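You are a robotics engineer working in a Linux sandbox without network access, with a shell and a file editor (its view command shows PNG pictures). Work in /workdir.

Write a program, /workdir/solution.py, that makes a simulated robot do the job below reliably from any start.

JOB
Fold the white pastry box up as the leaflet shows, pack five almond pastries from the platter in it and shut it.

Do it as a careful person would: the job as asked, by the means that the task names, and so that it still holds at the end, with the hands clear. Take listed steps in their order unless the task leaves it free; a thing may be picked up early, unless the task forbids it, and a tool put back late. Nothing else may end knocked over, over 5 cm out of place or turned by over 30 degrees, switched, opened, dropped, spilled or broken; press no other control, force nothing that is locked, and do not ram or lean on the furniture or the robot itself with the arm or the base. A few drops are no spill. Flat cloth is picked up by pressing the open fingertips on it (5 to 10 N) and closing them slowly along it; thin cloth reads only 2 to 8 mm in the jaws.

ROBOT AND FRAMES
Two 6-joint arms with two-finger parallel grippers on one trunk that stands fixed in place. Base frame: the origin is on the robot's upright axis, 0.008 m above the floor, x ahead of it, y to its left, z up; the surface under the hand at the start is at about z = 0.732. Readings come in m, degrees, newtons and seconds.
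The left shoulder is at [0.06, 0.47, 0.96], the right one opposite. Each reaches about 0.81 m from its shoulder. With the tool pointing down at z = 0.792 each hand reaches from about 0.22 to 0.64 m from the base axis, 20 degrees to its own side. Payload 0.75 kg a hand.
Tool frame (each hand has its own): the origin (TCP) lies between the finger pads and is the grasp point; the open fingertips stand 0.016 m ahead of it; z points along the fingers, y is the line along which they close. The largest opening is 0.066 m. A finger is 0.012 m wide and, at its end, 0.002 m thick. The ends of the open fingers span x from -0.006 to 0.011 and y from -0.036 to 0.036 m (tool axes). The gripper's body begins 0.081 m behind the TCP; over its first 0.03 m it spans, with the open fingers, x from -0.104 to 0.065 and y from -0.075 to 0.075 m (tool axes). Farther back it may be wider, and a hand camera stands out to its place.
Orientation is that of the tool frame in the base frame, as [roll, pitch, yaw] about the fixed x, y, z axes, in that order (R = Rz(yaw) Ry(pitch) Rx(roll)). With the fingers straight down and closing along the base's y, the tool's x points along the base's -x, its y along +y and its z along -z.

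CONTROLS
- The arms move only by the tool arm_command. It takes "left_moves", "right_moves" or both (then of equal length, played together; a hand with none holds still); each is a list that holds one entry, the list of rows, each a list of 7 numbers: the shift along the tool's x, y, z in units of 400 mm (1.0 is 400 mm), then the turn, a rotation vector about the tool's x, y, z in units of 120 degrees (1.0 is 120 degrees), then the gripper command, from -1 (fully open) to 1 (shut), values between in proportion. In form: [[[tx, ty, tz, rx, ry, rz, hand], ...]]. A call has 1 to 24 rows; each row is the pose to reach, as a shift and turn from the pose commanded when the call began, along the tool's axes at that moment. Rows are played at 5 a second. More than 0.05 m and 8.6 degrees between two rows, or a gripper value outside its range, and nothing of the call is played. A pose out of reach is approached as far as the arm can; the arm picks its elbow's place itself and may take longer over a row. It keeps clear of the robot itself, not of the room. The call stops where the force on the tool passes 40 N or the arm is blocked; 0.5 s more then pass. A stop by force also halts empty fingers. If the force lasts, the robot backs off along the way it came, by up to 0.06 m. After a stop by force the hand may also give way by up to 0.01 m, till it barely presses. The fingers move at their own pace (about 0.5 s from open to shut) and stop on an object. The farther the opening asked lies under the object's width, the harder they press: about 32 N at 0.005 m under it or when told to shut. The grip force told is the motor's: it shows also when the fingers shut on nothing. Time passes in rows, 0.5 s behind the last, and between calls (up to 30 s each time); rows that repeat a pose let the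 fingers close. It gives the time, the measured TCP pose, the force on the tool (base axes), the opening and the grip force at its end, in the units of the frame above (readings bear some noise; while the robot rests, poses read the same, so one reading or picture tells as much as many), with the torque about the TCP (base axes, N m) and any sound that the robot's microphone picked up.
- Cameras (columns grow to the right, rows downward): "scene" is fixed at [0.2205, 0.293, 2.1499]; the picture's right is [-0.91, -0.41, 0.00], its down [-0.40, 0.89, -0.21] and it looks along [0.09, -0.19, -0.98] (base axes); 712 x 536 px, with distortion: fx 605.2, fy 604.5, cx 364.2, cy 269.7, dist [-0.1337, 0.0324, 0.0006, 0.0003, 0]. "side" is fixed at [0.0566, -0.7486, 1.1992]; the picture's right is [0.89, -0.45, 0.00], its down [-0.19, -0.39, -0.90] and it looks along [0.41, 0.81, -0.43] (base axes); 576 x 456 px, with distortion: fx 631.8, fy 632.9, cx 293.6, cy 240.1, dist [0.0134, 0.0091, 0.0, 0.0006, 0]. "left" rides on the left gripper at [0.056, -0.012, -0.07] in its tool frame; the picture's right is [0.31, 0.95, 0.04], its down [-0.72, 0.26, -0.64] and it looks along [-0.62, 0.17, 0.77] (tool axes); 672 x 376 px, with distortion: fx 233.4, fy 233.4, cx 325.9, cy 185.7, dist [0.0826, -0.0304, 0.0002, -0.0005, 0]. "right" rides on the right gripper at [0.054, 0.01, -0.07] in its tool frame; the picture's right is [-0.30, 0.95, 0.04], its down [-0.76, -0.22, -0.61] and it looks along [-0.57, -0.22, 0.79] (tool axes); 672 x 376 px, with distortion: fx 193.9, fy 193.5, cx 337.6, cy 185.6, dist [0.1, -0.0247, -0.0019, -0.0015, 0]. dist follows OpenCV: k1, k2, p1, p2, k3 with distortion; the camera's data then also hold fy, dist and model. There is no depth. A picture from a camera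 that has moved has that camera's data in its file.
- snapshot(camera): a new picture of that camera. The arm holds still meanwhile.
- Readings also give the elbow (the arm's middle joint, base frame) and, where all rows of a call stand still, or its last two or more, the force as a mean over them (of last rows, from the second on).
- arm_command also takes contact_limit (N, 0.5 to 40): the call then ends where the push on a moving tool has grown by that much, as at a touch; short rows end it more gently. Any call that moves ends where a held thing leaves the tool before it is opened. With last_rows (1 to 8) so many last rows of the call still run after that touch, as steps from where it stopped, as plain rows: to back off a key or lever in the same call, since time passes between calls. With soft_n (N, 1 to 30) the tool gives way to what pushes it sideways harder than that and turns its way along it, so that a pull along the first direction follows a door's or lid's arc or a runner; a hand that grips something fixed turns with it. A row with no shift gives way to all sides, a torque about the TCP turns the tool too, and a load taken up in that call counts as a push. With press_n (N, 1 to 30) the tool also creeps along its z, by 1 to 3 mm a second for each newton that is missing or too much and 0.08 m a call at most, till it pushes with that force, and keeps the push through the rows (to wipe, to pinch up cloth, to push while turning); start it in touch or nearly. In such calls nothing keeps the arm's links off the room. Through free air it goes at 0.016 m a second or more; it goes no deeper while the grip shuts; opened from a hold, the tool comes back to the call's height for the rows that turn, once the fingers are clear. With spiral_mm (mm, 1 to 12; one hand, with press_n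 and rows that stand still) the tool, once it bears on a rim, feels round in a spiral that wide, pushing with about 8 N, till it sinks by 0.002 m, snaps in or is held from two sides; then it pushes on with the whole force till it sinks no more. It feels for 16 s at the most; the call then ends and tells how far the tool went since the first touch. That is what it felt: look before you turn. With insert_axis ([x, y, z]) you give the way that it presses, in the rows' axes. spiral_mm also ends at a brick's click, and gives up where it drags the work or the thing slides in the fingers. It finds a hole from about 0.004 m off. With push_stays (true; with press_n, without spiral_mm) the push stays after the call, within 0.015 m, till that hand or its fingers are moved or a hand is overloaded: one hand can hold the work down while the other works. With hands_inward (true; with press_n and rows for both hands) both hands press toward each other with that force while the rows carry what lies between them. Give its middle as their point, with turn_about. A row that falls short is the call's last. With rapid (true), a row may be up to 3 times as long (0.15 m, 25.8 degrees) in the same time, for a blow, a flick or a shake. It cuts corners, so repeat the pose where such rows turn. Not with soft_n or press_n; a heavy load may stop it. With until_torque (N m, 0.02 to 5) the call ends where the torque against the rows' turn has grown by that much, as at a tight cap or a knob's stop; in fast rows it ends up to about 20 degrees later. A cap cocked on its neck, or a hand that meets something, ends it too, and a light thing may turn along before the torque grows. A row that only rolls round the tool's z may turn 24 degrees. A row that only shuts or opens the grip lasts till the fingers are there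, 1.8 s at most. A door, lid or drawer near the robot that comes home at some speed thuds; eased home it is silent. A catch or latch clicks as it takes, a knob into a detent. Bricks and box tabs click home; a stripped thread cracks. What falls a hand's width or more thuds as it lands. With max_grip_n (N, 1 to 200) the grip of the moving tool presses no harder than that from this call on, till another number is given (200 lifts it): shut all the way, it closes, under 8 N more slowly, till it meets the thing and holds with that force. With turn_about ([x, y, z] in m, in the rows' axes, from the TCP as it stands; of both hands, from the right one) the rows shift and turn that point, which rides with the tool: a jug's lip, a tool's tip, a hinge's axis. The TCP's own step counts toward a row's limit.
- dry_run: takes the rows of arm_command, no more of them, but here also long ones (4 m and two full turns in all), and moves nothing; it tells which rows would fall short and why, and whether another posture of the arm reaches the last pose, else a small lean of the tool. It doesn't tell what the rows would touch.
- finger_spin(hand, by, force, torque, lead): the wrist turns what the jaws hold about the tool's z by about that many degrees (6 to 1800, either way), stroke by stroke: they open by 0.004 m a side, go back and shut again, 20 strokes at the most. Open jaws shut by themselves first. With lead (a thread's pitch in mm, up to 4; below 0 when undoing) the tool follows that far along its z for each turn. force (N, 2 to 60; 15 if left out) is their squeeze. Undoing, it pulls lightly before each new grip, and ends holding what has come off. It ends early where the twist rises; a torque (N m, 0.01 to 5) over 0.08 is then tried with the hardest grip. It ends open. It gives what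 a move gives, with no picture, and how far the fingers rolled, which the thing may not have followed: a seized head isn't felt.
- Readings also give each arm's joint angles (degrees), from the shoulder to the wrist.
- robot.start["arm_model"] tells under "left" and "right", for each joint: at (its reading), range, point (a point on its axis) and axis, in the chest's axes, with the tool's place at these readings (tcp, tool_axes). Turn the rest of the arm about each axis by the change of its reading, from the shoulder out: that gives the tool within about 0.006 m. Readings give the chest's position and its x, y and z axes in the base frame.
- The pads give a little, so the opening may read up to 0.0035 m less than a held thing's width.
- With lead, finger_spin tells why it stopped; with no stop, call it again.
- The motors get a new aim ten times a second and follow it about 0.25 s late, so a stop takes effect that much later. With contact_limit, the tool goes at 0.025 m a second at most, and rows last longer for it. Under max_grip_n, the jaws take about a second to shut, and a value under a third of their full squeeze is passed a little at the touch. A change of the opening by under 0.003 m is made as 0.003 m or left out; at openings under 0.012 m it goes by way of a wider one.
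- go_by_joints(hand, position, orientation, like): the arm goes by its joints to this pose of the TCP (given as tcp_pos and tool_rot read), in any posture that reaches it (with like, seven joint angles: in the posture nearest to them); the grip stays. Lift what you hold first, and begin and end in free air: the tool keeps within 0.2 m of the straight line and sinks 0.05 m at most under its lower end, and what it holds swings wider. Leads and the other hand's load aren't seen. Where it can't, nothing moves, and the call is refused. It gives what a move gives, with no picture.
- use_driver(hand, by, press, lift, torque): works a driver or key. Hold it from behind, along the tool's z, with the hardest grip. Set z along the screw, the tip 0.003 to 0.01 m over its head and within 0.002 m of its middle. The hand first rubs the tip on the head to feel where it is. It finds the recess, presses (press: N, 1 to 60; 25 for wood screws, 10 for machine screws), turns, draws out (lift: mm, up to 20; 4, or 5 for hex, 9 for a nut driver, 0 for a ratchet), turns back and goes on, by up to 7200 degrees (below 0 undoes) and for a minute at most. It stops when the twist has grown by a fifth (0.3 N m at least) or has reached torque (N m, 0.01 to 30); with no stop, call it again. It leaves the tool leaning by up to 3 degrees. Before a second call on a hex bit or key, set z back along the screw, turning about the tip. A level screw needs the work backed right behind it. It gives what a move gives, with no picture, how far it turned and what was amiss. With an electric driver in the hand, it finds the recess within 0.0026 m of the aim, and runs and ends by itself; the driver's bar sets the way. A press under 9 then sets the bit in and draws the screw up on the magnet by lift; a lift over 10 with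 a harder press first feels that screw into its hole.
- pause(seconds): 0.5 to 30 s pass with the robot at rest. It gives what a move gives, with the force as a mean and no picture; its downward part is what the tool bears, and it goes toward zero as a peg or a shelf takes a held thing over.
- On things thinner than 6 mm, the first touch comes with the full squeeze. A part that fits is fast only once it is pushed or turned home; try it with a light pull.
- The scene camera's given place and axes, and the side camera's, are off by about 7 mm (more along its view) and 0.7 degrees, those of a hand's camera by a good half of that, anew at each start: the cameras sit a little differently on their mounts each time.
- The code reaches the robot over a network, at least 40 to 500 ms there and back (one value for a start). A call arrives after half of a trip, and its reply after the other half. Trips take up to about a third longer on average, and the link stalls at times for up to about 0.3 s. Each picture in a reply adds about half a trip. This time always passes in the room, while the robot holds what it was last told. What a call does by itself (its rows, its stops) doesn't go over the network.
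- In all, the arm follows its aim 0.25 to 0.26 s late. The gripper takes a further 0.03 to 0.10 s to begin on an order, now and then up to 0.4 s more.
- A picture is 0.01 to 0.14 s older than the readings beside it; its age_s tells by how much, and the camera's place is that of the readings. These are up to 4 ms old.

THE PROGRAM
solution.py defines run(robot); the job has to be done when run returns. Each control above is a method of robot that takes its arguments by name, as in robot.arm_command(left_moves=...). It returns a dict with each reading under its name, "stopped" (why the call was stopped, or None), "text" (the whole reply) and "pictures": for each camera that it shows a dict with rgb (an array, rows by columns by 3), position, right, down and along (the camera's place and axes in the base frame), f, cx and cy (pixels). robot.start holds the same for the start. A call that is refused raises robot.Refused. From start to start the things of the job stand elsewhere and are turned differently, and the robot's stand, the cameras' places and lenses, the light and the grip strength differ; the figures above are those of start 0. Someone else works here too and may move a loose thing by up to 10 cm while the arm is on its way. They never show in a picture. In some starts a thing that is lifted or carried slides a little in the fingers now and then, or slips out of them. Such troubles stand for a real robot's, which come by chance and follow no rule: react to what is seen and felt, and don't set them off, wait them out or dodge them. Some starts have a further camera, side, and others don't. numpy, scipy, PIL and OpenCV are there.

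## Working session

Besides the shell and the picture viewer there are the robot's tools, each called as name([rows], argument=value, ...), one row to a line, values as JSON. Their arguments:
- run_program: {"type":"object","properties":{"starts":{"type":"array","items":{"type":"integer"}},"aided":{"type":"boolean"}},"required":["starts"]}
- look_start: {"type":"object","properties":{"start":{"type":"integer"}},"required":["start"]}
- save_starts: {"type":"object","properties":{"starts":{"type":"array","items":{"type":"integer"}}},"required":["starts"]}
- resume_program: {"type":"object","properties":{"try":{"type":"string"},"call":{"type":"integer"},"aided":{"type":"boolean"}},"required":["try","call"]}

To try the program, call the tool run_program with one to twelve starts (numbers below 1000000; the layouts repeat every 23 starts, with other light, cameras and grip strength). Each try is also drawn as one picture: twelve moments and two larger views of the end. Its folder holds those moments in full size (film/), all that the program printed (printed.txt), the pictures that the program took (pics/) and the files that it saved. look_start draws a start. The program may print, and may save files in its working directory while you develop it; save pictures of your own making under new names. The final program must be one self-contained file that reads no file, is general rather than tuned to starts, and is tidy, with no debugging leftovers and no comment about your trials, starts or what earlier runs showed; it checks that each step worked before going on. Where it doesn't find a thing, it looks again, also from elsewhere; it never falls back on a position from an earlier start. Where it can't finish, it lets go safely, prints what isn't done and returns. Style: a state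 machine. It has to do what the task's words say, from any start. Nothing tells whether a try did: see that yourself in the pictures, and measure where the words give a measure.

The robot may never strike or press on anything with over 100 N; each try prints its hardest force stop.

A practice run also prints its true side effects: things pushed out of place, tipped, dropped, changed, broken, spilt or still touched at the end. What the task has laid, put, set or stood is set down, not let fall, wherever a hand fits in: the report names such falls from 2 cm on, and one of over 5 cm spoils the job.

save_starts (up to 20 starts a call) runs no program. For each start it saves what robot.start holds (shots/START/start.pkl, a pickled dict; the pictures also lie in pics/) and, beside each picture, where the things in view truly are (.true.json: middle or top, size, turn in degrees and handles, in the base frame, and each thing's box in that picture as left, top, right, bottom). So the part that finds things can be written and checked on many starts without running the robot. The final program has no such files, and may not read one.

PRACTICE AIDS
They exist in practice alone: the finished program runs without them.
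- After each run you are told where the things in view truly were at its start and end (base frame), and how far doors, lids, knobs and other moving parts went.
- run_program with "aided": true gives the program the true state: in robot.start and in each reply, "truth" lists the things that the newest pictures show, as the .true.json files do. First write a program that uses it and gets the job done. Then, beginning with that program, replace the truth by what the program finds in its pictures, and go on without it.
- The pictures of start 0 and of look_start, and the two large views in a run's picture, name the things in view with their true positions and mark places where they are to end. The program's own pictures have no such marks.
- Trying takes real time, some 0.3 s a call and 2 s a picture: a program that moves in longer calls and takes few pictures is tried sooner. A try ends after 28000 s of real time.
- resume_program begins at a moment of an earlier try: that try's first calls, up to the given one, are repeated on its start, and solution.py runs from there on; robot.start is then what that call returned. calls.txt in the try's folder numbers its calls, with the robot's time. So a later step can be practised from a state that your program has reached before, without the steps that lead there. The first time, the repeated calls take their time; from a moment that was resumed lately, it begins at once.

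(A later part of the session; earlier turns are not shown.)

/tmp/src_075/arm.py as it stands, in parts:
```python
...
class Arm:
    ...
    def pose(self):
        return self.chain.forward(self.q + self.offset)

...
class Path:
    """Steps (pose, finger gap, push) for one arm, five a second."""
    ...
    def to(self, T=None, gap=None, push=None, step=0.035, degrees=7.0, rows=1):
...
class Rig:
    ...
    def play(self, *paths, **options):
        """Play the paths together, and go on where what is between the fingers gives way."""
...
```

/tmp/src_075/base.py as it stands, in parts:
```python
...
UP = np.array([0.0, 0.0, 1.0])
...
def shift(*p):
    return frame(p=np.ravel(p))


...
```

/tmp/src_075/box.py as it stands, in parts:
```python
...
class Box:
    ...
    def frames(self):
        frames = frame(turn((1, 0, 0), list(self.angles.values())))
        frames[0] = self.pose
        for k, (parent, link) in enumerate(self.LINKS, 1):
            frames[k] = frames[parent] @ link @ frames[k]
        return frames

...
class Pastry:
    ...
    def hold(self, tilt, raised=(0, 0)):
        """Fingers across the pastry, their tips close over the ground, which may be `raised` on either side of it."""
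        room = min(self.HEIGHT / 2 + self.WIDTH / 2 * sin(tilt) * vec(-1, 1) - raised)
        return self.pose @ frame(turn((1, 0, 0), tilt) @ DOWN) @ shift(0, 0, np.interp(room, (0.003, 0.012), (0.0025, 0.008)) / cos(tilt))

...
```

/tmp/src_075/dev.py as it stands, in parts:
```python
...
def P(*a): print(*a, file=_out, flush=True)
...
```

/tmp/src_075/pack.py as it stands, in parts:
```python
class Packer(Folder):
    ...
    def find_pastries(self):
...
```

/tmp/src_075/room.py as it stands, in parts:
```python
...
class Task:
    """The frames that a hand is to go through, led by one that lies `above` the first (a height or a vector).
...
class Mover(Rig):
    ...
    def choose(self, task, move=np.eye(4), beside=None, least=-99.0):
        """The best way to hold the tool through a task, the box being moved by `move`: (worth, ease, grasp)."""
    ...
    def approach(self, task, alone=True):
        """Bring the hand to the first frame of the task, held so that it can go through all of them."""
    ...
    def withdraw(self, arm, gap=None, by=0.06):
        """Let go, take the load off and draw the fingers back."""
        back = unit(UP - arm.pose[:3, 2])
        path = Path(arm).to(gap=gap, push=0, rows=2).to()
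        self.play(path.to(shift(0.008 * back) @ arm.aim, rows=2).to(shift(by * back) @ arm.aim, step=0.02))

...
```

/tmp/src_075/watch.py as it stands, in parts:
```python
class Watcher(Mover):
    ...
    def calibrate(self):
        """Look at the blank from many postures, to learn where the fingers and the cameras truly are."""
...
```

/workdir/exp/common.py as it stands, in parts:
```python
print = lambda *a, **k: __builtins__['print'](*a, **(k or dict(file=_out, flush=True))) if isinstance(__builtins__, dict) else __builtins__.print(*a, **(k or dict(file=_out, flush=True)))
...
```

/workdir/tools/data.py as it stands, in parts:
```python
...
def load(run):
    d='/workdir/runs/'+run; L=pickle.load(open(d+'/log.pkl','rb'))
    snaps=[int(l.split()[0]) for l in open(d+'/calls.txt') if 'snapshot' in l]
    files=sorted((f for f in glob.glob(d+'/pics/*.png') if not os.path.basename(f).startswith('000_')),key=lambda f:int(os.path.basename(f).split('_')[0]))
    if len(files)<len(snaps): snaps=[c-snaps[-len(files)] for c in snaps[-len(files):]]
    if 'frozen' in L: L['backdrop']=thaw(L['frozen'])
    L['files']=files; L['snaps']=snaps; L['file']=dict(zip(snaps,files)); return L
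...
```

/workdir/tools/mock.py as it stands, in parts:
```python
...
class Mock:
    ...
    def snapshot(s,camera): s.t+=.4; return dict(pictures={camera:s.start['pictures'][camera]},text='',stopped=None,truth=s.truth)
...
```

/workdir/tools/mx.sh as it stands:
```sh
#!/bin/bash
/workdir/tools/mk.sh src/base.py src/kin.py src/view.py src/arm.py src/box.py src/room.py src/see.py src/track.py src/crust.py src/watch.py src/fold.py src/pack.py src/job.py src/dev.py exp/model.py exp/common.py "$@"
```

```bash
cd /workdir && tail -n 9 runs/079_*/out.txt | cut -c1-190
```

```text
==> runs/079_start135/out.txt <==
   ! 220 stopped in row 4 (right hand): the held thing left the tool; the commanded pose is now the measured one
   ! 225 stopped in row 3 (right hand): the held thing left the tool; the commanded pose is now the measured one
   ! 231 stopped in row 4 (right hand): the held thing left the tool; the commanded pose is now the measured one
6 0 28.6/2.0>28.6/2 28.8/1.7>26.6/0 29.7/0.2>24.6/0 29.7/0.1>25.5/0 30.8/0.1>25.3/0 29.5/0.0>25.5/0 28.6/0.2>24.6/0 28.6/0.2>26.6/0 29.7/0.1>25.5/0
   ! 239 stopped in row 6 (right hand): the held thing left the tool; the commanded pose is now the measured one
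4 -10 28.4/3.8>28.4/4 28.4/0.0>24.2/0 28.6/0.0>25.5/0 29.5/0.1>26.4/0 30.6/0.1>26.4/0 30.6/0.0>25.1/0 29.9/0.1>26.0/0 29.0/0.1>25.1/0 30.1/0.1>26.2/0
   ! 288 stopped in row 4 (right hand): the held thing left the tool; the commanded pose is now the measured one
   ! 290 stopped in row 4 (right hand): the held thing left the tool; the commanded pose is now the measured one
6 -18 29.3/0.1>26.4/0 28.4/0.1>24.2/0 30.1/0.0>27.3/0 30.4/0.0>26.4/0 28.6/0.1>24.4/0 28.6/0.1>24.6/0 29.7/0.0>25.7/0 29.7/0.1>25.7/0 30.8/0.1>26.6/0

==> runs/079_start15/out.txt <==
   ! 274 stopped in row 4 (right hand): the held thing left the tool; the commanded pose is now the measured one
4 0 31.3/3.1>31.3/3 29.9/4.3>29.9/5 29.2/1.9>29.2/2 28.8/2.1>28.1/0 29.2/1.1>27.0/0 28.4/0.7>27.0/0 29.2/0.2>24.8/0 29.5/0.0>25.6/0 29.9/0.1>25.9/0
   ! 286 stopped in row 8 (right hand): the held thing left the tool; the commanded pose is now the measured one
   ! 290 stopped in row 4 (right hand): the held thing left the tool; the commanded pose is now the measured one
   ! 292 stopped in row 3 (right hand): the held thing left the tool; the commanded pose is now the measured one
   ! 296 stopped in row 6 (right hand): the held thing left the tool; the commanded pose is now the measured one
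   ! 302 stopped in row 3 (right hand): the held thing left the tool; the commanded pose is now the measured one
   ! 304 stopped in row 4 (right hand): the held thing left the tool; the commanded pose is now the measured one
6 0 29.9/4.9>29.9/4 29.5/2.7>29.2/3 29.5/3.0>28.4/0 29.2/1.5>26.3/4 28.4/1.6>25.9/2 30.2/0.1>26.6/0 29.9/0.1>25.6/0 29.5/0.0>25.6/0 28.1/0.6>26.3/1

==> runs/079_start92/out.txt <==
   ! 204 stopped in row 2 (right hand): the held thing left the tool; the commanded pose is now the measured one
   ! 224 stopped in row 1 (right hand): the held thing left the tool; the commanded pose is now the measured one
6 0 29.0/2.0>29.0/1 29.2/0.9>26.6/3 29.3/0.1>25.4/0 30.6/0.0>25.7/0 27.9/0.1>24.8/0 27.4/2.0>27.4/2 27.5/1.9>27.5/2 30.4/0.1>25.7/1 29.9/0.0>25.4/0
   ! 237 stopped in row 3 (right hand): the held thing left the tool; the commanded pose is now the measured one
   ! 242 stopped in row 7 (right hand): the held thing left the tool; the commanded pose is now the measured one
   ! 249 stopped in row 3 (right hand): the held thing left the tool; the commanded pose is now the measured one
4 0 28.6/2.4>28.6/2 29.2/1.8>28.6/0 28.6/0.0>25.6/0 28.1/0.1>27.0/0 28.3/0.1>24.1/0 29.0/0.1>25.0/0 29.2/0.0>26.1/0 29.3/1.0>26.3/0 30.4/0.0>26.5/0
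   ! 287 stopped in row 5 (right hand): the held thing left the tool; the commanded pose is now the measured one
6 -18 29.0/0.3>26.5/2 29.5/0.1>26.5/0 29.5/0.1>25.6/0 30.4/0.0>26.5/0 28.4/0.0>24.5/0 28.6/0.0>24.7/0 29.5/0.0>25.6/0 30.6/0.0>26.6/0 30.4/0.1>26.5/0
```

```bash
cd /workdir && grep -hv '^   !' runs/079_*/out.txt | grep -v -e calib -e pastries | cut -c1-150; grep -m3 '^   !' runs/079_start135/out.txt | cut -c1-60; sed -n 86,112p runs/079_start135/calls.txt | tr '\n' ';'
```

```text
200 0 29.3/0.4>25.7/0 29.0/0.2>24.2/2 29.0/0.1>24.2/2 29.3/0.1>24.2/2 29.0/0.0>24.2/2 29.3/0.1>24.2/1 29.3/0.0>24.2/1 29.3/0.0>24.2/1 29.0/0.1>24.2/1
4 0 28.8/0.6>26.2/0 28.2/0.1>25.3/0 28.4/0.0>24.2/0 30.8/0.0>26.6/0 30.6/0.0>24.2/2 29.0/0.1>25.3/1 29.5/0.0>25.3/0 29.5/0.1>25.5/0 29.5/0.0>25.5/0
6 0 28.6/2.0>28.6/2 28.8/1.7>26.6/0 29.7/0.2>24.6/0 29.7/0.1>25.5/0 30.8/0.1>25.3/0 29.5/0.0>25.5/0 28.6/0.2>24.6/0 28.6/0.2>26.6/0 29.7/0.1>25.5/0
4 -10 28.4/3.8>28.4/4 28.4/0.0>24.2/0 28.6/0.0>25.5/0 29.5/0.1>26.4/0 30.6/0.1>26.4/0 30.6/0.0>25.1/0 29.9/0.1>26.0/0 29.0/0.1>25.1/0 30.1/0.1>26.2/0
6 -18 29.3/0.1>26.4/0 28.4/0.1>24.2/0 30.1/0.0>27.3/0 30.4/0.0>26.4/0 28.6/0.1>24.4/0 28.6/0.1>24.6/0 29.7/0.0>25.7/0 29.7/0.1>25.7/0 30.8/0.1>26.6/0
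200 0 29.2/0.2>24.1/6 27.7/1.4>26.6/0 29.2/0.0>24.5/2 29.5/0.1>25.6/0 28.8/0.0>24.5/2 29.2/0.1>25.6/0 28.4/0.1>24.5/2 29.2/0.1>25.6/1 28.4/0.1>25.9/1
4 0 29.9/2.6>29.2/2 29.9/1.6>29.5/2 29.5/2.3>29.2/2 29.2/1.9>29.2/2 28.4/0.2>26.6/3 28.8/0.2>27.4/2 28.8/1.0>25.9/4 28.1/0.9>27.4/2 28.4/1.2>26.3/3
6 0 30.6/3.9>30.6/4 29.9/4.7>29.9/5 30.2/5.1>29.9/5 29.9/5.2>29.9/5 29.9/4.6>29.9/6 30.2/4.6>30.2/4 29.9/4.7>29.9/4 29.5/4.8>29.5/5 30.2/4.7>29.9/4
4 0 31.3/3.1>31.3/3 29.9/4.3>29.9/5 29.2/1.9>29.2/2 28.8/2.1>28.1/0 29.2/1.1>27.0/0 28.4/0.7>27.0/0 29.2/0.2>24.8/0 29.5/0.0>25.6/0 29.9/0.1>25.9/0
6 0 29.9/4.9>29.9/4 29.5/2.7>29.2/3 29.5/3.0>28.4/0 29.2/1.5>26.3/4 28.4/1.6>25.9/2 30.2/0.1>26.6/0 29.9/0.1>25.6/0 29.5/0.0>25.6/0 28.1/0.6>26.3/1
 47 sight None B383,141,733 4/0 
200 0 29.3/1.5>25.9/5 29.3/1.7>25.9/6 29.3/1.4>25.9/5 29.3/1.8>29.3/1 28.6/1.6>26.3/5 27.9/2.3>27.9/3 29.3/1.7>25.9/5 29.3/1.1>25.9/5 29.3/0.9>25.9/5
4 0 29.3/1.5>26.3/5 29.2/1.2>25.6/1 29.5/0.0>26.5/0 30.4/0.1>26.5/0 28.6/0.1>24.7/0 27.9/0.0>24.8/0 29.2/0.0>25.0/0 30.2/0.1>27.0/0 30.1/0.0>26.1/0
6 0 29.0/2.0>29.0/1 29.2/0.9>26.6/3 29.3/0.1>25.4/0 30.6/0.0>25.7/0 27.9/0.1>24.8/0 27.4/2.0>27.4/2 27.5/1.9>27.5/2 30.4/0.1>25.7/1 29.9/0.0>25.4/0
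4 0 28.6/2.4>28.6/2 29.2/1.8>28.6/0 28.6/0.0>25.6/0 28.1/0.1>27.0/0 28.3/0.1>24.1/0 29.0/0.1>25.0/0 29.2/0.0>26.1/0 29.3/1.0>26.3/0 30.4/0.0>26.5/0
6 -18 29.0/0.3>26.5/2 29.5/0.1>26.5/0 29.5/0.1>25.6/0 30.4/0.0>26.5/0 28.4/0.0>24.5/0 28.6/0.0>24.7/0 29.5/0.0>25.6/0 30.6/0.0>26.6/0 30.4/0.1>26.5/0
   ! 87 stopped in row 2 (right hand): the held thing left t
   ! 137 stopped in row 7 (right hand): the held thing left 
   ! 140 stopped in row 5 (right hand): the held thing left 
86 119.6 s arm_command;87 121.1 s arm_command;88 123.0 s arm_command;89 124.6 s arm_command;90 126.2 s arm_command;91 127.6 s arm_command;92 130.0 s arm_command;93 132.5 s arm_command;94 133.9 s arm_command;95 135.5 s arm_command;96 136.9 s arm_command;97 139.3 s arm_command;98 141.8 s arm_command;99 143.2 s arm_command;100 144.8 s arm_command;101 146.2 s arm_command;102 148.7 s arm_command;103 151.1 s arm_command;104 152.5 s arm_command;105 154.1 s arm_command;106 155.6 s arm_command;107 158.0 s arm_command;108 160.4 s arm_command;109 161.8 s arm_command;110 163.4 s arm_command;111 164.9 s arm_command;112 167.3 s arm_command;
```

```bash
cd /workdir && cat > exp/grip.py <<'EOF'
def main(x):
    x.calibrate(); x.find_pastries(); x.things.pop(); arm = x.right; rng = np.random.default_rng(int(1e5 * abs(x.table)))
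    def size(p):
        x.s.snapshot(camera='right'); t = min((t for t in x.s.all if t['name'] == 'almond pastry'), key=lambda t: np.linalg.norm(t['centre'] - p.pose[:3, 3]), default=None)
        return t and t['size']
    for j, p in enumerate(sorted(x.pastries, key=lambda p: np.linalg.norm(p.pose[:3, 3] - arm.chain.shoulder))):
        tasks = [Task(arm, [F], 0.05, 40, -0.05 * F[:3, 2]) for F in (p.hold(t, np.zeros(2)) for t in (0, 10, -10, 18, -18))]
        task = max(tasks, key=lambda t: min(.5, x.choose(t)[1])); pick = shift((.002 + .008 * abs(task.frames[1][2, 1])) * UP) @ task.frames[1]
        if x.choose(task)[1] < .2: continue
        x.play(x.approach(task, alone=False).to(pick, step=.012).to(), max_grip_n=200); P('R', json.dumps([j, 0, 0, 0, 0, 0, 0, size(p)]))
        for force in np.concatenate([rng.permutation([1.5, 2.5, 4]) for _ in range(4)]):
            release, lift, g0 = rng.choice([200, force]), int(rng.integers(2)), arm.gap
            x.play(Path(arm).to(gap=0).to(rows=7), max_grip_n=force); a = arm.gap; f = arm.grip
            if lift: x.play(Path(arm).to(shift(.025 * UP) @ pick, step=.015).to(rows=8).to(pick, step=.01).to())
            x.play(Path(arm).to(gap=rng.uniform(.042, .052)).to(rows=9), max_grip_n=release)
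            P('R', json.dumps([j, force, release, lift, g0, a, f, size(p)]))
        x.withdraw(arm)
EOF
tools/mx.sh exp/grip.py; python3 -c "
import json;d=json.load(open('shots/0/pics/000_scene.true.json'));d=d if isinstance(d,list) else d['things'];print([t for t in d if 'almond' in t['name']][0])"
```

```text
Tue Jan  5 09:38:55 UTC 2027
{'name': 'almond pastry', 'centre': [0.38, -0.292, 0.748], 'size': [0.092, 0.032, 0.025], 'yaw': 89.0, 'tilt': 0, 'foot_top_z': [0.735, 0.761], 'box': [388, 136, 412, 172]}
```

run_program(starts=[135,92,55], aided=true)

```text
start 135: the program ran to its end; ended at 655 s after 312 calls; force stops 0; side effects: pillow broken; pillow broken; pillow broken; pillow broken; picture: runs/080_start135/film.png
truly, at the start (base frame, m): white pastry box middle [0.322, 0.291, 0.751], turned -157.0 degrees; almond pastry middle [0.56, -0.183, 0.766], turned -86.0 degrees; white pastry box inside top [0.323, 0.289, 0.753], turned -157.0 degrees; almond pastry middle [0.676, -0.175, 0.766], turned -102.0 degrees; almond pastry middle [0.485, -0.204, 0.766], turned -91.0 degrees; almond pastry middle [0.61, -0.199, 0.766], turned 93.0 degrees; almond pastry middle [0.422, -0.214, 0.766], turned -78.0 degrees; white pastry box back wall middle [0.367, 0.184, 0.751], turned to -0.0 degrees (shut 90.0, open 0.0); white pastry box lid middle [0.41, 0.081, 0.751], turned to 0.0 degrees (shut 90.0, open 0.0); white pastry box right back ear middle [0.242, 0.131, 0.751], turned to 0.0 degrees (shut 90.0, open 0.0); white pastry box right lid wing middle [0.295, 0.029, 0.751], turned to 0.0 degrees (shut 90.0, open 0.0); white pastry box right side middle [0.197, 0.238, 0.751], turned to 0.0 degrees (shut 90.0, open 0.0);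 white pastry box lid flap middle [0.452, -0.017, 0.751], turned to 0.0 degrees (shut 90.0, open 0.0); white pastry box left lid wing middle [0.528, 0.128, 0.751], turned to 0.0 degrees (shut 90.0, open 0.0); white pastry box left back ear middle [0.492, 0.237, 0.751], turned to 0.0 degrees (shut 90.0, open 0.0); white pastry box left side middle [0.447, 0.344, 0.751], turned to 0.0 degrees (shut 90.0, open 0.0)
truly, at the end (base frame, m): white pastry box middle [0.322, 0.291, 0.751], turned -157.0 degrees; almond pastry middle [0.559, -0.184, 0.766], turned -86.0 degrees; white pastry box inside top [0.323, 0.289, 0.753], turned -157.0 degrees; almond pastry middle [0.681, -0.174, 0.766], turned -101.0 degrees; almond pastry middle [0.486, -0.207, 0.766], turned -92.0 degrees; almond pastry middle [0.613, -0.2, 0.766], turned 94.0 degrees; almond pastry middle [0.422, -0.212, 0.77], turned -79.0 degrees; platter middle [0.555, -0.198, 0.755], turned 106.0 degrees; white pastry box lid flap middle [0.452, -0.017, 0.751], turned to 0.0 degrees (shut 90.0, open 0.0); white pastry box left lid wing middle [0.528, 0.128, 0.751], turned to 0.0 degrees (shut 90.0, open 0.0); white pastry box lid middle [0.41, 0.081, 0.751], turned to 0.0 degrees (shut 90.0, open 0.0); white pastry box right lid wing middle [0.295, 0.029, 0.751], turned to 0.0 degrees (shut 90.0, open 0.0); white pastry box inner wall middle [0.255, 0.449, 0.751], turned to -0.0 degrees (shut 90.0, open 0.0)
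truly, parts that move: white pastry box back wall turns from 90 (shut) to 0 (open) degrees: -0 at the start, -0 to -0 on the way, -0 at the end; white pastry box lid turns from 90 (shut) to 0 (open) degrees: 0 at the start, 0 to 0 on the way, 0 at the end; white pastry box right back ear turns from 90 (shut) to 0 (open) degrees: 0 at the start, 0 to 0 on the way, 0 at the end; white pastry box right lid wing turns from 90 (shut) to 0 (open) degrees: 0 at the start, 0 to 0 on the way, 0 at the end; white pastry box right side turns from 90 (shut) to 0 (open) degrees: 0 at the start, 0 to 0 on the way, 0 at the end; white pastry box lid flap turns from 90 (shut) to 0 (open) degrees: 0 at the start, 0 to 0 on the way, 0 at the end; white pastry box left lid wing turns from 90 (shut) to 0 (open) degrees: 0 at the start, 0 to 0 on the way, 0 at the end; white pastry box left back ear turns from 90 (shut) to 0 (open) degrees: 0 at the start, 0 to 0 on the way, 0 at the end

start 92: the program ran to its end; ended at 681 s after 321 calls; force stops 0; side effects: none; picture: runs/080_start92/film.png
truly, at the start (base frame, m): white pastry box middle [0.383, 0.141, 0.733], turned 4.0 degrees; almond pastry middle [0.38, -0.292, 0.748], turned 89.0 degrees; white pastry box inside top [0.383, 0.143, 0.735], turned 4.0 degrees; almond pastry middle [0.617, -0.201, 0.748], turned -63.0 degrees; almond pastry middle [0.546, -0.241, 0.748], turned -82.0 degrees; almond pastry middle [0.492, -0.282, 0.748], turned -80.0 degrees; almond pastry middle [0.43, -0.302, 0.748], turned -100.0 degrees; platter middle [0.496, -0.267, 0.736], turned 110.0 degrees; white pastry box front wall middle [0.391, 0.025, 0.733], turned to -0.0 degrees (shut 90.0, open 0.0); white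 pastry box wall top middle [0.392, -0.003, 0.733], turned to -0.0 degrees (shut 90.0, open 0.0); white pastry box left side middle [0.247, 0.132, 0.733], turned to 0.0 degrees (shut 90.0, open 0.0); white pastry box left front ear middle [0.255, 0.015, 0.733], turned to -0.0 degrees (shut 90.0, open 0.0); white pastry box inner wall middle [0.394, -0.03, 0.733], turned to -0.0 degrees (shut 90.0, open 0.0); white pastry box back wall middle [0.375, 0.257, 0.733], turned to -0.0 degrees (shut 90.0, open 0.0); white pastry box right side middle [0.519, 0.15, 0.733], turned to 0.0 degrees (shut 90.0, open 0.0); white pastry box left back ear middle [0.24, 0.248, 0.733], turned to 0.0 degrees (shut 90.0, open 0.0)
truly, at the end (base frame, m): white pastry box middle [0.383, 0.141, 0.733], turned 4.0 degrees; almond pastry middle [0.379, -0.289, 0.748], turned 90.0 degrees; white pastry box inside top [0.383, 0.143, 0.735], turned 4.0 degrees; almond pastry middle [0.617, -0.198, 0.748], turned -61.0 degrees; almond pastry middle [0.544, -0.24, 0.748], turned -83.0 degrees; almond pastry middle [0.49, -0.28, 0.748], turned -81.0 degrees; almond pastry middle [0.431, -0.3, 0.748], turned -100.0 degrees; platter middle [0.496, -0.267, 0.736], turned 110.0 degrees; white pastry box right front ear middle [0.526, 0.033, 0.733], turned to -0.0 degrees (shut 90.0, open 0.0); white pastry box inner wall middle [0.394, -0.03, 0.733], turned to -0.0 degrees (shut 90.0, open 0.0); white pastry box wall top middle [0.392, -0.003, 0.733], turned to -0.0 degrees (shut 90.0, open 0.0); white pastry box front wall middle [0.391, 0.025, 0.733], turned to -0.0 degrees (shut 90.0, open 0.0); white pastry box right side middle [0.519, 0.15, 0.733], turned to 0.0 degrees (shut 90.0, open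 0.0); white pastry box left front ear middle [0.255, 0.015, 0.733], turned to -0.0 degrees (shut 90.0, open 0.0)
truly, parts that move: white pastry box front wall turns from 90 (shut) to 0 (open) degrees: -0 at the start, -0 to -0 on the way, -0 at the end; white pastry box wall top turns from 90 (shut) to 0 (open) degrees: -0 at the start, -0 to -0 on the way, -0 at the end; white pastry box left side turns from 90 (shut) to 0 (open) degrees: 0 at the start, 0 to 0 on the way, 0 at the end; white pastry box left front ear turns from 90 (shut) to 0 (open) degrees: -0 at the start, -0 to -0 on the way, -0 at the end; white pastry box inner wall turns from 90 (shut) to 0 (open) degrees: -0 at the start, -0 to -0 on the way, -0 at the end; white pastry box back wall turns from 90 (shut) to 0 (open) degrees: -0 at the start, -0 to -0 on the way, -0 at the end; white pastry box right side turns from 90 (shut) to 0 (open) degrees: 0 at the start, 0 to 0 on the way, 0 at the end; white pastry box left back ear turns from 90 (shut) to 0 (open) degrees: 0 at the start, 0 to 0 on the way, 0 at the end

start 55: the program ran to its end; ended at 131 s after 90 calls; force stops 1, the hardest at 57 N; side effects: pillow broken; pillow is still touched; picture: runs/080_start55/film.png
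truly, at the start (base frame, m): white pastry box middle [0.339, 0.092, 0.748], turned 8.0 degrees; almond pastry middle [0.554, -0.187, 0.763], turned -58.0 degrees; white pastry box inside top [0.338, 0.094, 0.75], turned 8.0 degrees; almond pastry middle [0.47, -0.284, 0.763], turned 137.0 degrees; almond pastry middle [0.516, -0.244, 0.763], turned -59.0 degrees; almond pastry middle [0.334, -0.388, 0.763], turned -51.0 degrees; almond pastry middle [0.392, -0.343, 0.763], turned -65.0 degrees; white pastry box front wall middle [0.355, -0.023, 0.748], turned to -0.0 degrees (shut 90.0, open 0.0); white pastry box wall top middle [0.359, -0.05, 0.748], turned to -0.0 degrees (shut 90.0, open 0.0); platter middle [0.451, -0.29, 0.752], turned -49.0 degrees; white pastry box inner wall middle [0.363, -0.077, 0.748], turned to -0.0 degrees (shut 90.0, open 0.0); white pastry box right front ear middle [0.49, -0.005, 0.748], turned to -0.0 degrees (shut 90.0, open 0.0); white pastry box right side middle [0.473, 0.112, 0.748], turned to 0.0 degrees (shut 90.0, open 0.0); white pastry box left front ear middle [0.221, -0.043, 0.748], turned to -0.0 degrees (shut 90.0, open 0.0); white pastry box left side middle [0.204, 0.073, 0.748], turned to 0.0 degrees (shut 90.0, open 0.0); white pastry box back wall middle [0.322, 0.207, 0.748], turned to -0.0 degrees (shut 90.0, open 0.0)
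truly, at the end (base frame, m): white pastry box middle [0.339, 0.092, 0.748], turned 8.0 degrees; almond pastry middle [0.555, -0.186, 0.763], turned -58.0 degrees; white pastry box inside top [0.338, 0.094, 0.75], turned 8.0 degrees; almond pastry middle [0.47, -0.284, 0.763], turned 137.0 degrees; almond pastry middle [0.517, -0.243, 0.763], turned -59.0 degrees; almond pastry middle [0.332, -0.389, 0.759], turned -49.0 degrees; almond pastry middle [0.393, -0.342, 0.763], turned -66.0 degrees; platter middle [0.452, -0.29, 0.752], turned -49.0 degrees; white pastry box inner wall middle [0.363, -0.077, 0.748], turned to -0.0 degrees (shut 90.0, open 0.0); white pastry box wall top middle [0.359, -0.05, 0.748], turned to -0.0 degrees (shut 90.0, open 0.0); white pastry box left front ear middle [0.221, -0.043, 0.748], turned to -0.0 degrees (shut 90.0, open 0.0); white pastry box front wall middle [0.355, -0.023, 0.748], turned to -0.0 degrees (shut 90.0, open 0.0); white pastry box right front ear middle [0.49, -0.005, 0.748], turned to -0.0 degrees (shut 90.0, open 0.0)
truly, parts that move: white pastry box front wall turns from 90 (shut) to 0 (open) degrees: -0 at the start, -0 to -0 on the way, -0 at the end; white pastry box wall top turns from 90 (shut) to 0 (open) degrees: -0 at the start, -0 to -0 on the way, -0 at the end; white pastry box inner wall turns from 90 (shut) to 0 (open) degrees: -0 at the start, -0 to -0 on the way, -0 at the end; white pastry box right front ear turns from 90 (shut) to 0 (open) degrees: -0 at the start, -0 to -0 on the way, -0 at the end; white pastry box right side turns from 90 (shut) to 0 (open) degrees: 0 at the start, 0 to 0 on the way, 0 at the end; white pastry box left front ear turns from 90 (shut) to 0 (open) degrees: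 -0 at the start, -0 to -0 on the way, -0 at the end; white pastry box left side turns from 90 (shut) to 0 (open) degrees: 0 at the start, 0 to 0 on the way, 0 at the end; white pastry box back wall turns from 90 (shut) to 0 (open) degrees: -0 at the start, -0 to -0 on the way, -0 at the end
```

```bash
cd /workdir && cat > /tmp/g.py <<'EOF'
import json,glob,numpy as np,sys
A=[]
for f in sorted(glob.glob('runs/%s_*/out.txt'%sys.argv[1])):
    R=[json.loads(l[2:]) for l in open(f) if l.startswith('R ')]; line=''
    for a,b in zip([None]+R,R):
        if not b[1]: line+=f'\n{f[14:17]} p{b[0]} w{1000*b[7][1]:.0f}:'; continue
        d=1000*(a[7][1]-b[7][1]); A.append((*b[1:7],d)); line+=f' {b[1]:g}:{1000*b[5]:.0f}/{b[6]:.0f}'+(f'(-{d:.0f})' if abs(d)>.1 else '')
    print(line,end='')
A=np.array(A); print()
for L in np.unique(A[:,0]): m=A[:,0]==L; print(L,m.sum(),'dent',A[m,6].mean().round(2),A[m,6].max().round(1),'gap',(1000*A[m,4]).mean().round(1),'F',A[m,5].mean().round(1))
for n,m in (('200',A[:,1]==200),('lift',A[:,2]==1),('wide',A[:,3]>.047)): print(n,A[m,6].mean().round(2),A[~m,6].mean().round(2))
EOF
python3 /tmp/g.py 080
```

```text
135 p0 w33: 1.5:31/1 4:29/3 2.5:29/2 4:27/4 1.5:29/2 2.5:26/4 1.5:26/4 2.5:25/5 4:25/5 1.5:26/3 4:25/5 2.5:24/3
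135 p1 w33: 2.5:23/11 4:24/4 1.5:24/4 1.5:24/4 2.5:26/2 4:23/4 4:24/3 1.5:27/1 2.5:23/5 4:23/5 2.5:24/3 1.5:24/4
135 p2 w33: 2.5:29/2 1.5:30/2 4:26/4 4:24/4 2.5:26/2 1.5:25/3 2.5:26/2 4:24/5 1.5:28/1 1.5:27/2 4:25/4 2.5:27/2
135 p3 w33: 2.5:28/3 4:28/4 1.5:25/2 4:26/5 1.5:26/5 2.5:26/4 1.5:27/4 4:26/5 2.5:26/4 2.5:26/4 1.5:27/3 4:25/5
135 p4 w33: 4:28/4 2.5:26/3 1.5:30/2 4:27/3 1.5:29/2 2.5:25/4 4:26/5 2.5:25/4 1.5:29/1 1.5:28/1 2.5:25/5 4:24/5
55/ p0 w33:
92/ p0 w32: 1.5:28/2 4:26/4 2.5:25/5 2.5:26/3 1.5:25/4 4:25/4 4:26/3 2.5:24/5 1.5:27/1 4:25/4 2.5:24/4 1.5:26/2
92/ p1 w32: 2.5:28/2 1.5:30/1 4:27/4 2.5:29/2 4:28/3 1.5:29/2 1.5:30/1 2.5:29/1 4:27/4 2.5:28/3 4:25/4 1.5:29/1
92/ p2 w32: 1.5:26/4 4:26/4 2.5:28/2 1.5:29/1 2.5:25/2 4:25/6 2.5:28/2 1.5:27/2 4:26/4 2.5:27/2 1.5:28/1 4:25/4
92/ p3 w32: 1.5:29/2 4:26/5 2.5:27/3 4:26/4 1.5:29/1 2.5:26/4 1.5:29/1 4:25/5 2.5:28/2 1.5:26/4 4:26/4 2.5:25/5
92/ p4 w32: 1.5:29/2 2.5:26/5 4:27/4 1.5:29/1 2.5:25/4 4:25/5 4:26/3 2.5:24/5 1.5:27/1 2.5:27/2 4:24/5 1.5:25/3
1.5 40 dent 0.0 0.0 gap 27.4 F 2.2
2.5 40 dent 0.0 0.0 gap 26.0 F 3.4
4.0 40 dent 0.0 0.0 gap 25.6 F 4.2
200 0.0 0.0
lift 0.0 0.0
wide 0.0 0.0
```

```bash
cd /workdir && ls src tools && wc -l src/*
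```

```text
src:
arm.py
base.py
box.py
crust.py
dev.py
fold.py
job.py
kin.py
pack.py
room.py
see.py
track.py
view.py
watch.py

tools:
allpl.py
allv.pkl
boxes.pkl
brief.sh
cal.py
data.py
ed.py
ev.py
evalcrust.py
evalplatter.py
evaltrack.py
fing.py
fit0.py
fri.py
lib.py
mk.sh
mock.py
mockall.sh
mont.py
mx.sh
out.sh
pics.py
pk.sh
pl.py
plan.py
pv.py
recal.py
rs.py
show.py
tops.py
u.py
whiles.sh
   210 src/arm.py
    89 src/base.py
   167 src/box.py
    71 src/crust.py
    58 src/dev.py
   627 src/fold.py
   141 src/job.py
    74 src/kin.py
   188 src/pack.py
   288 src/room.py
   184 src/see.py
   142 src/track.py
   155 src/view.py
   224 src/watch.py
  2618 total
```

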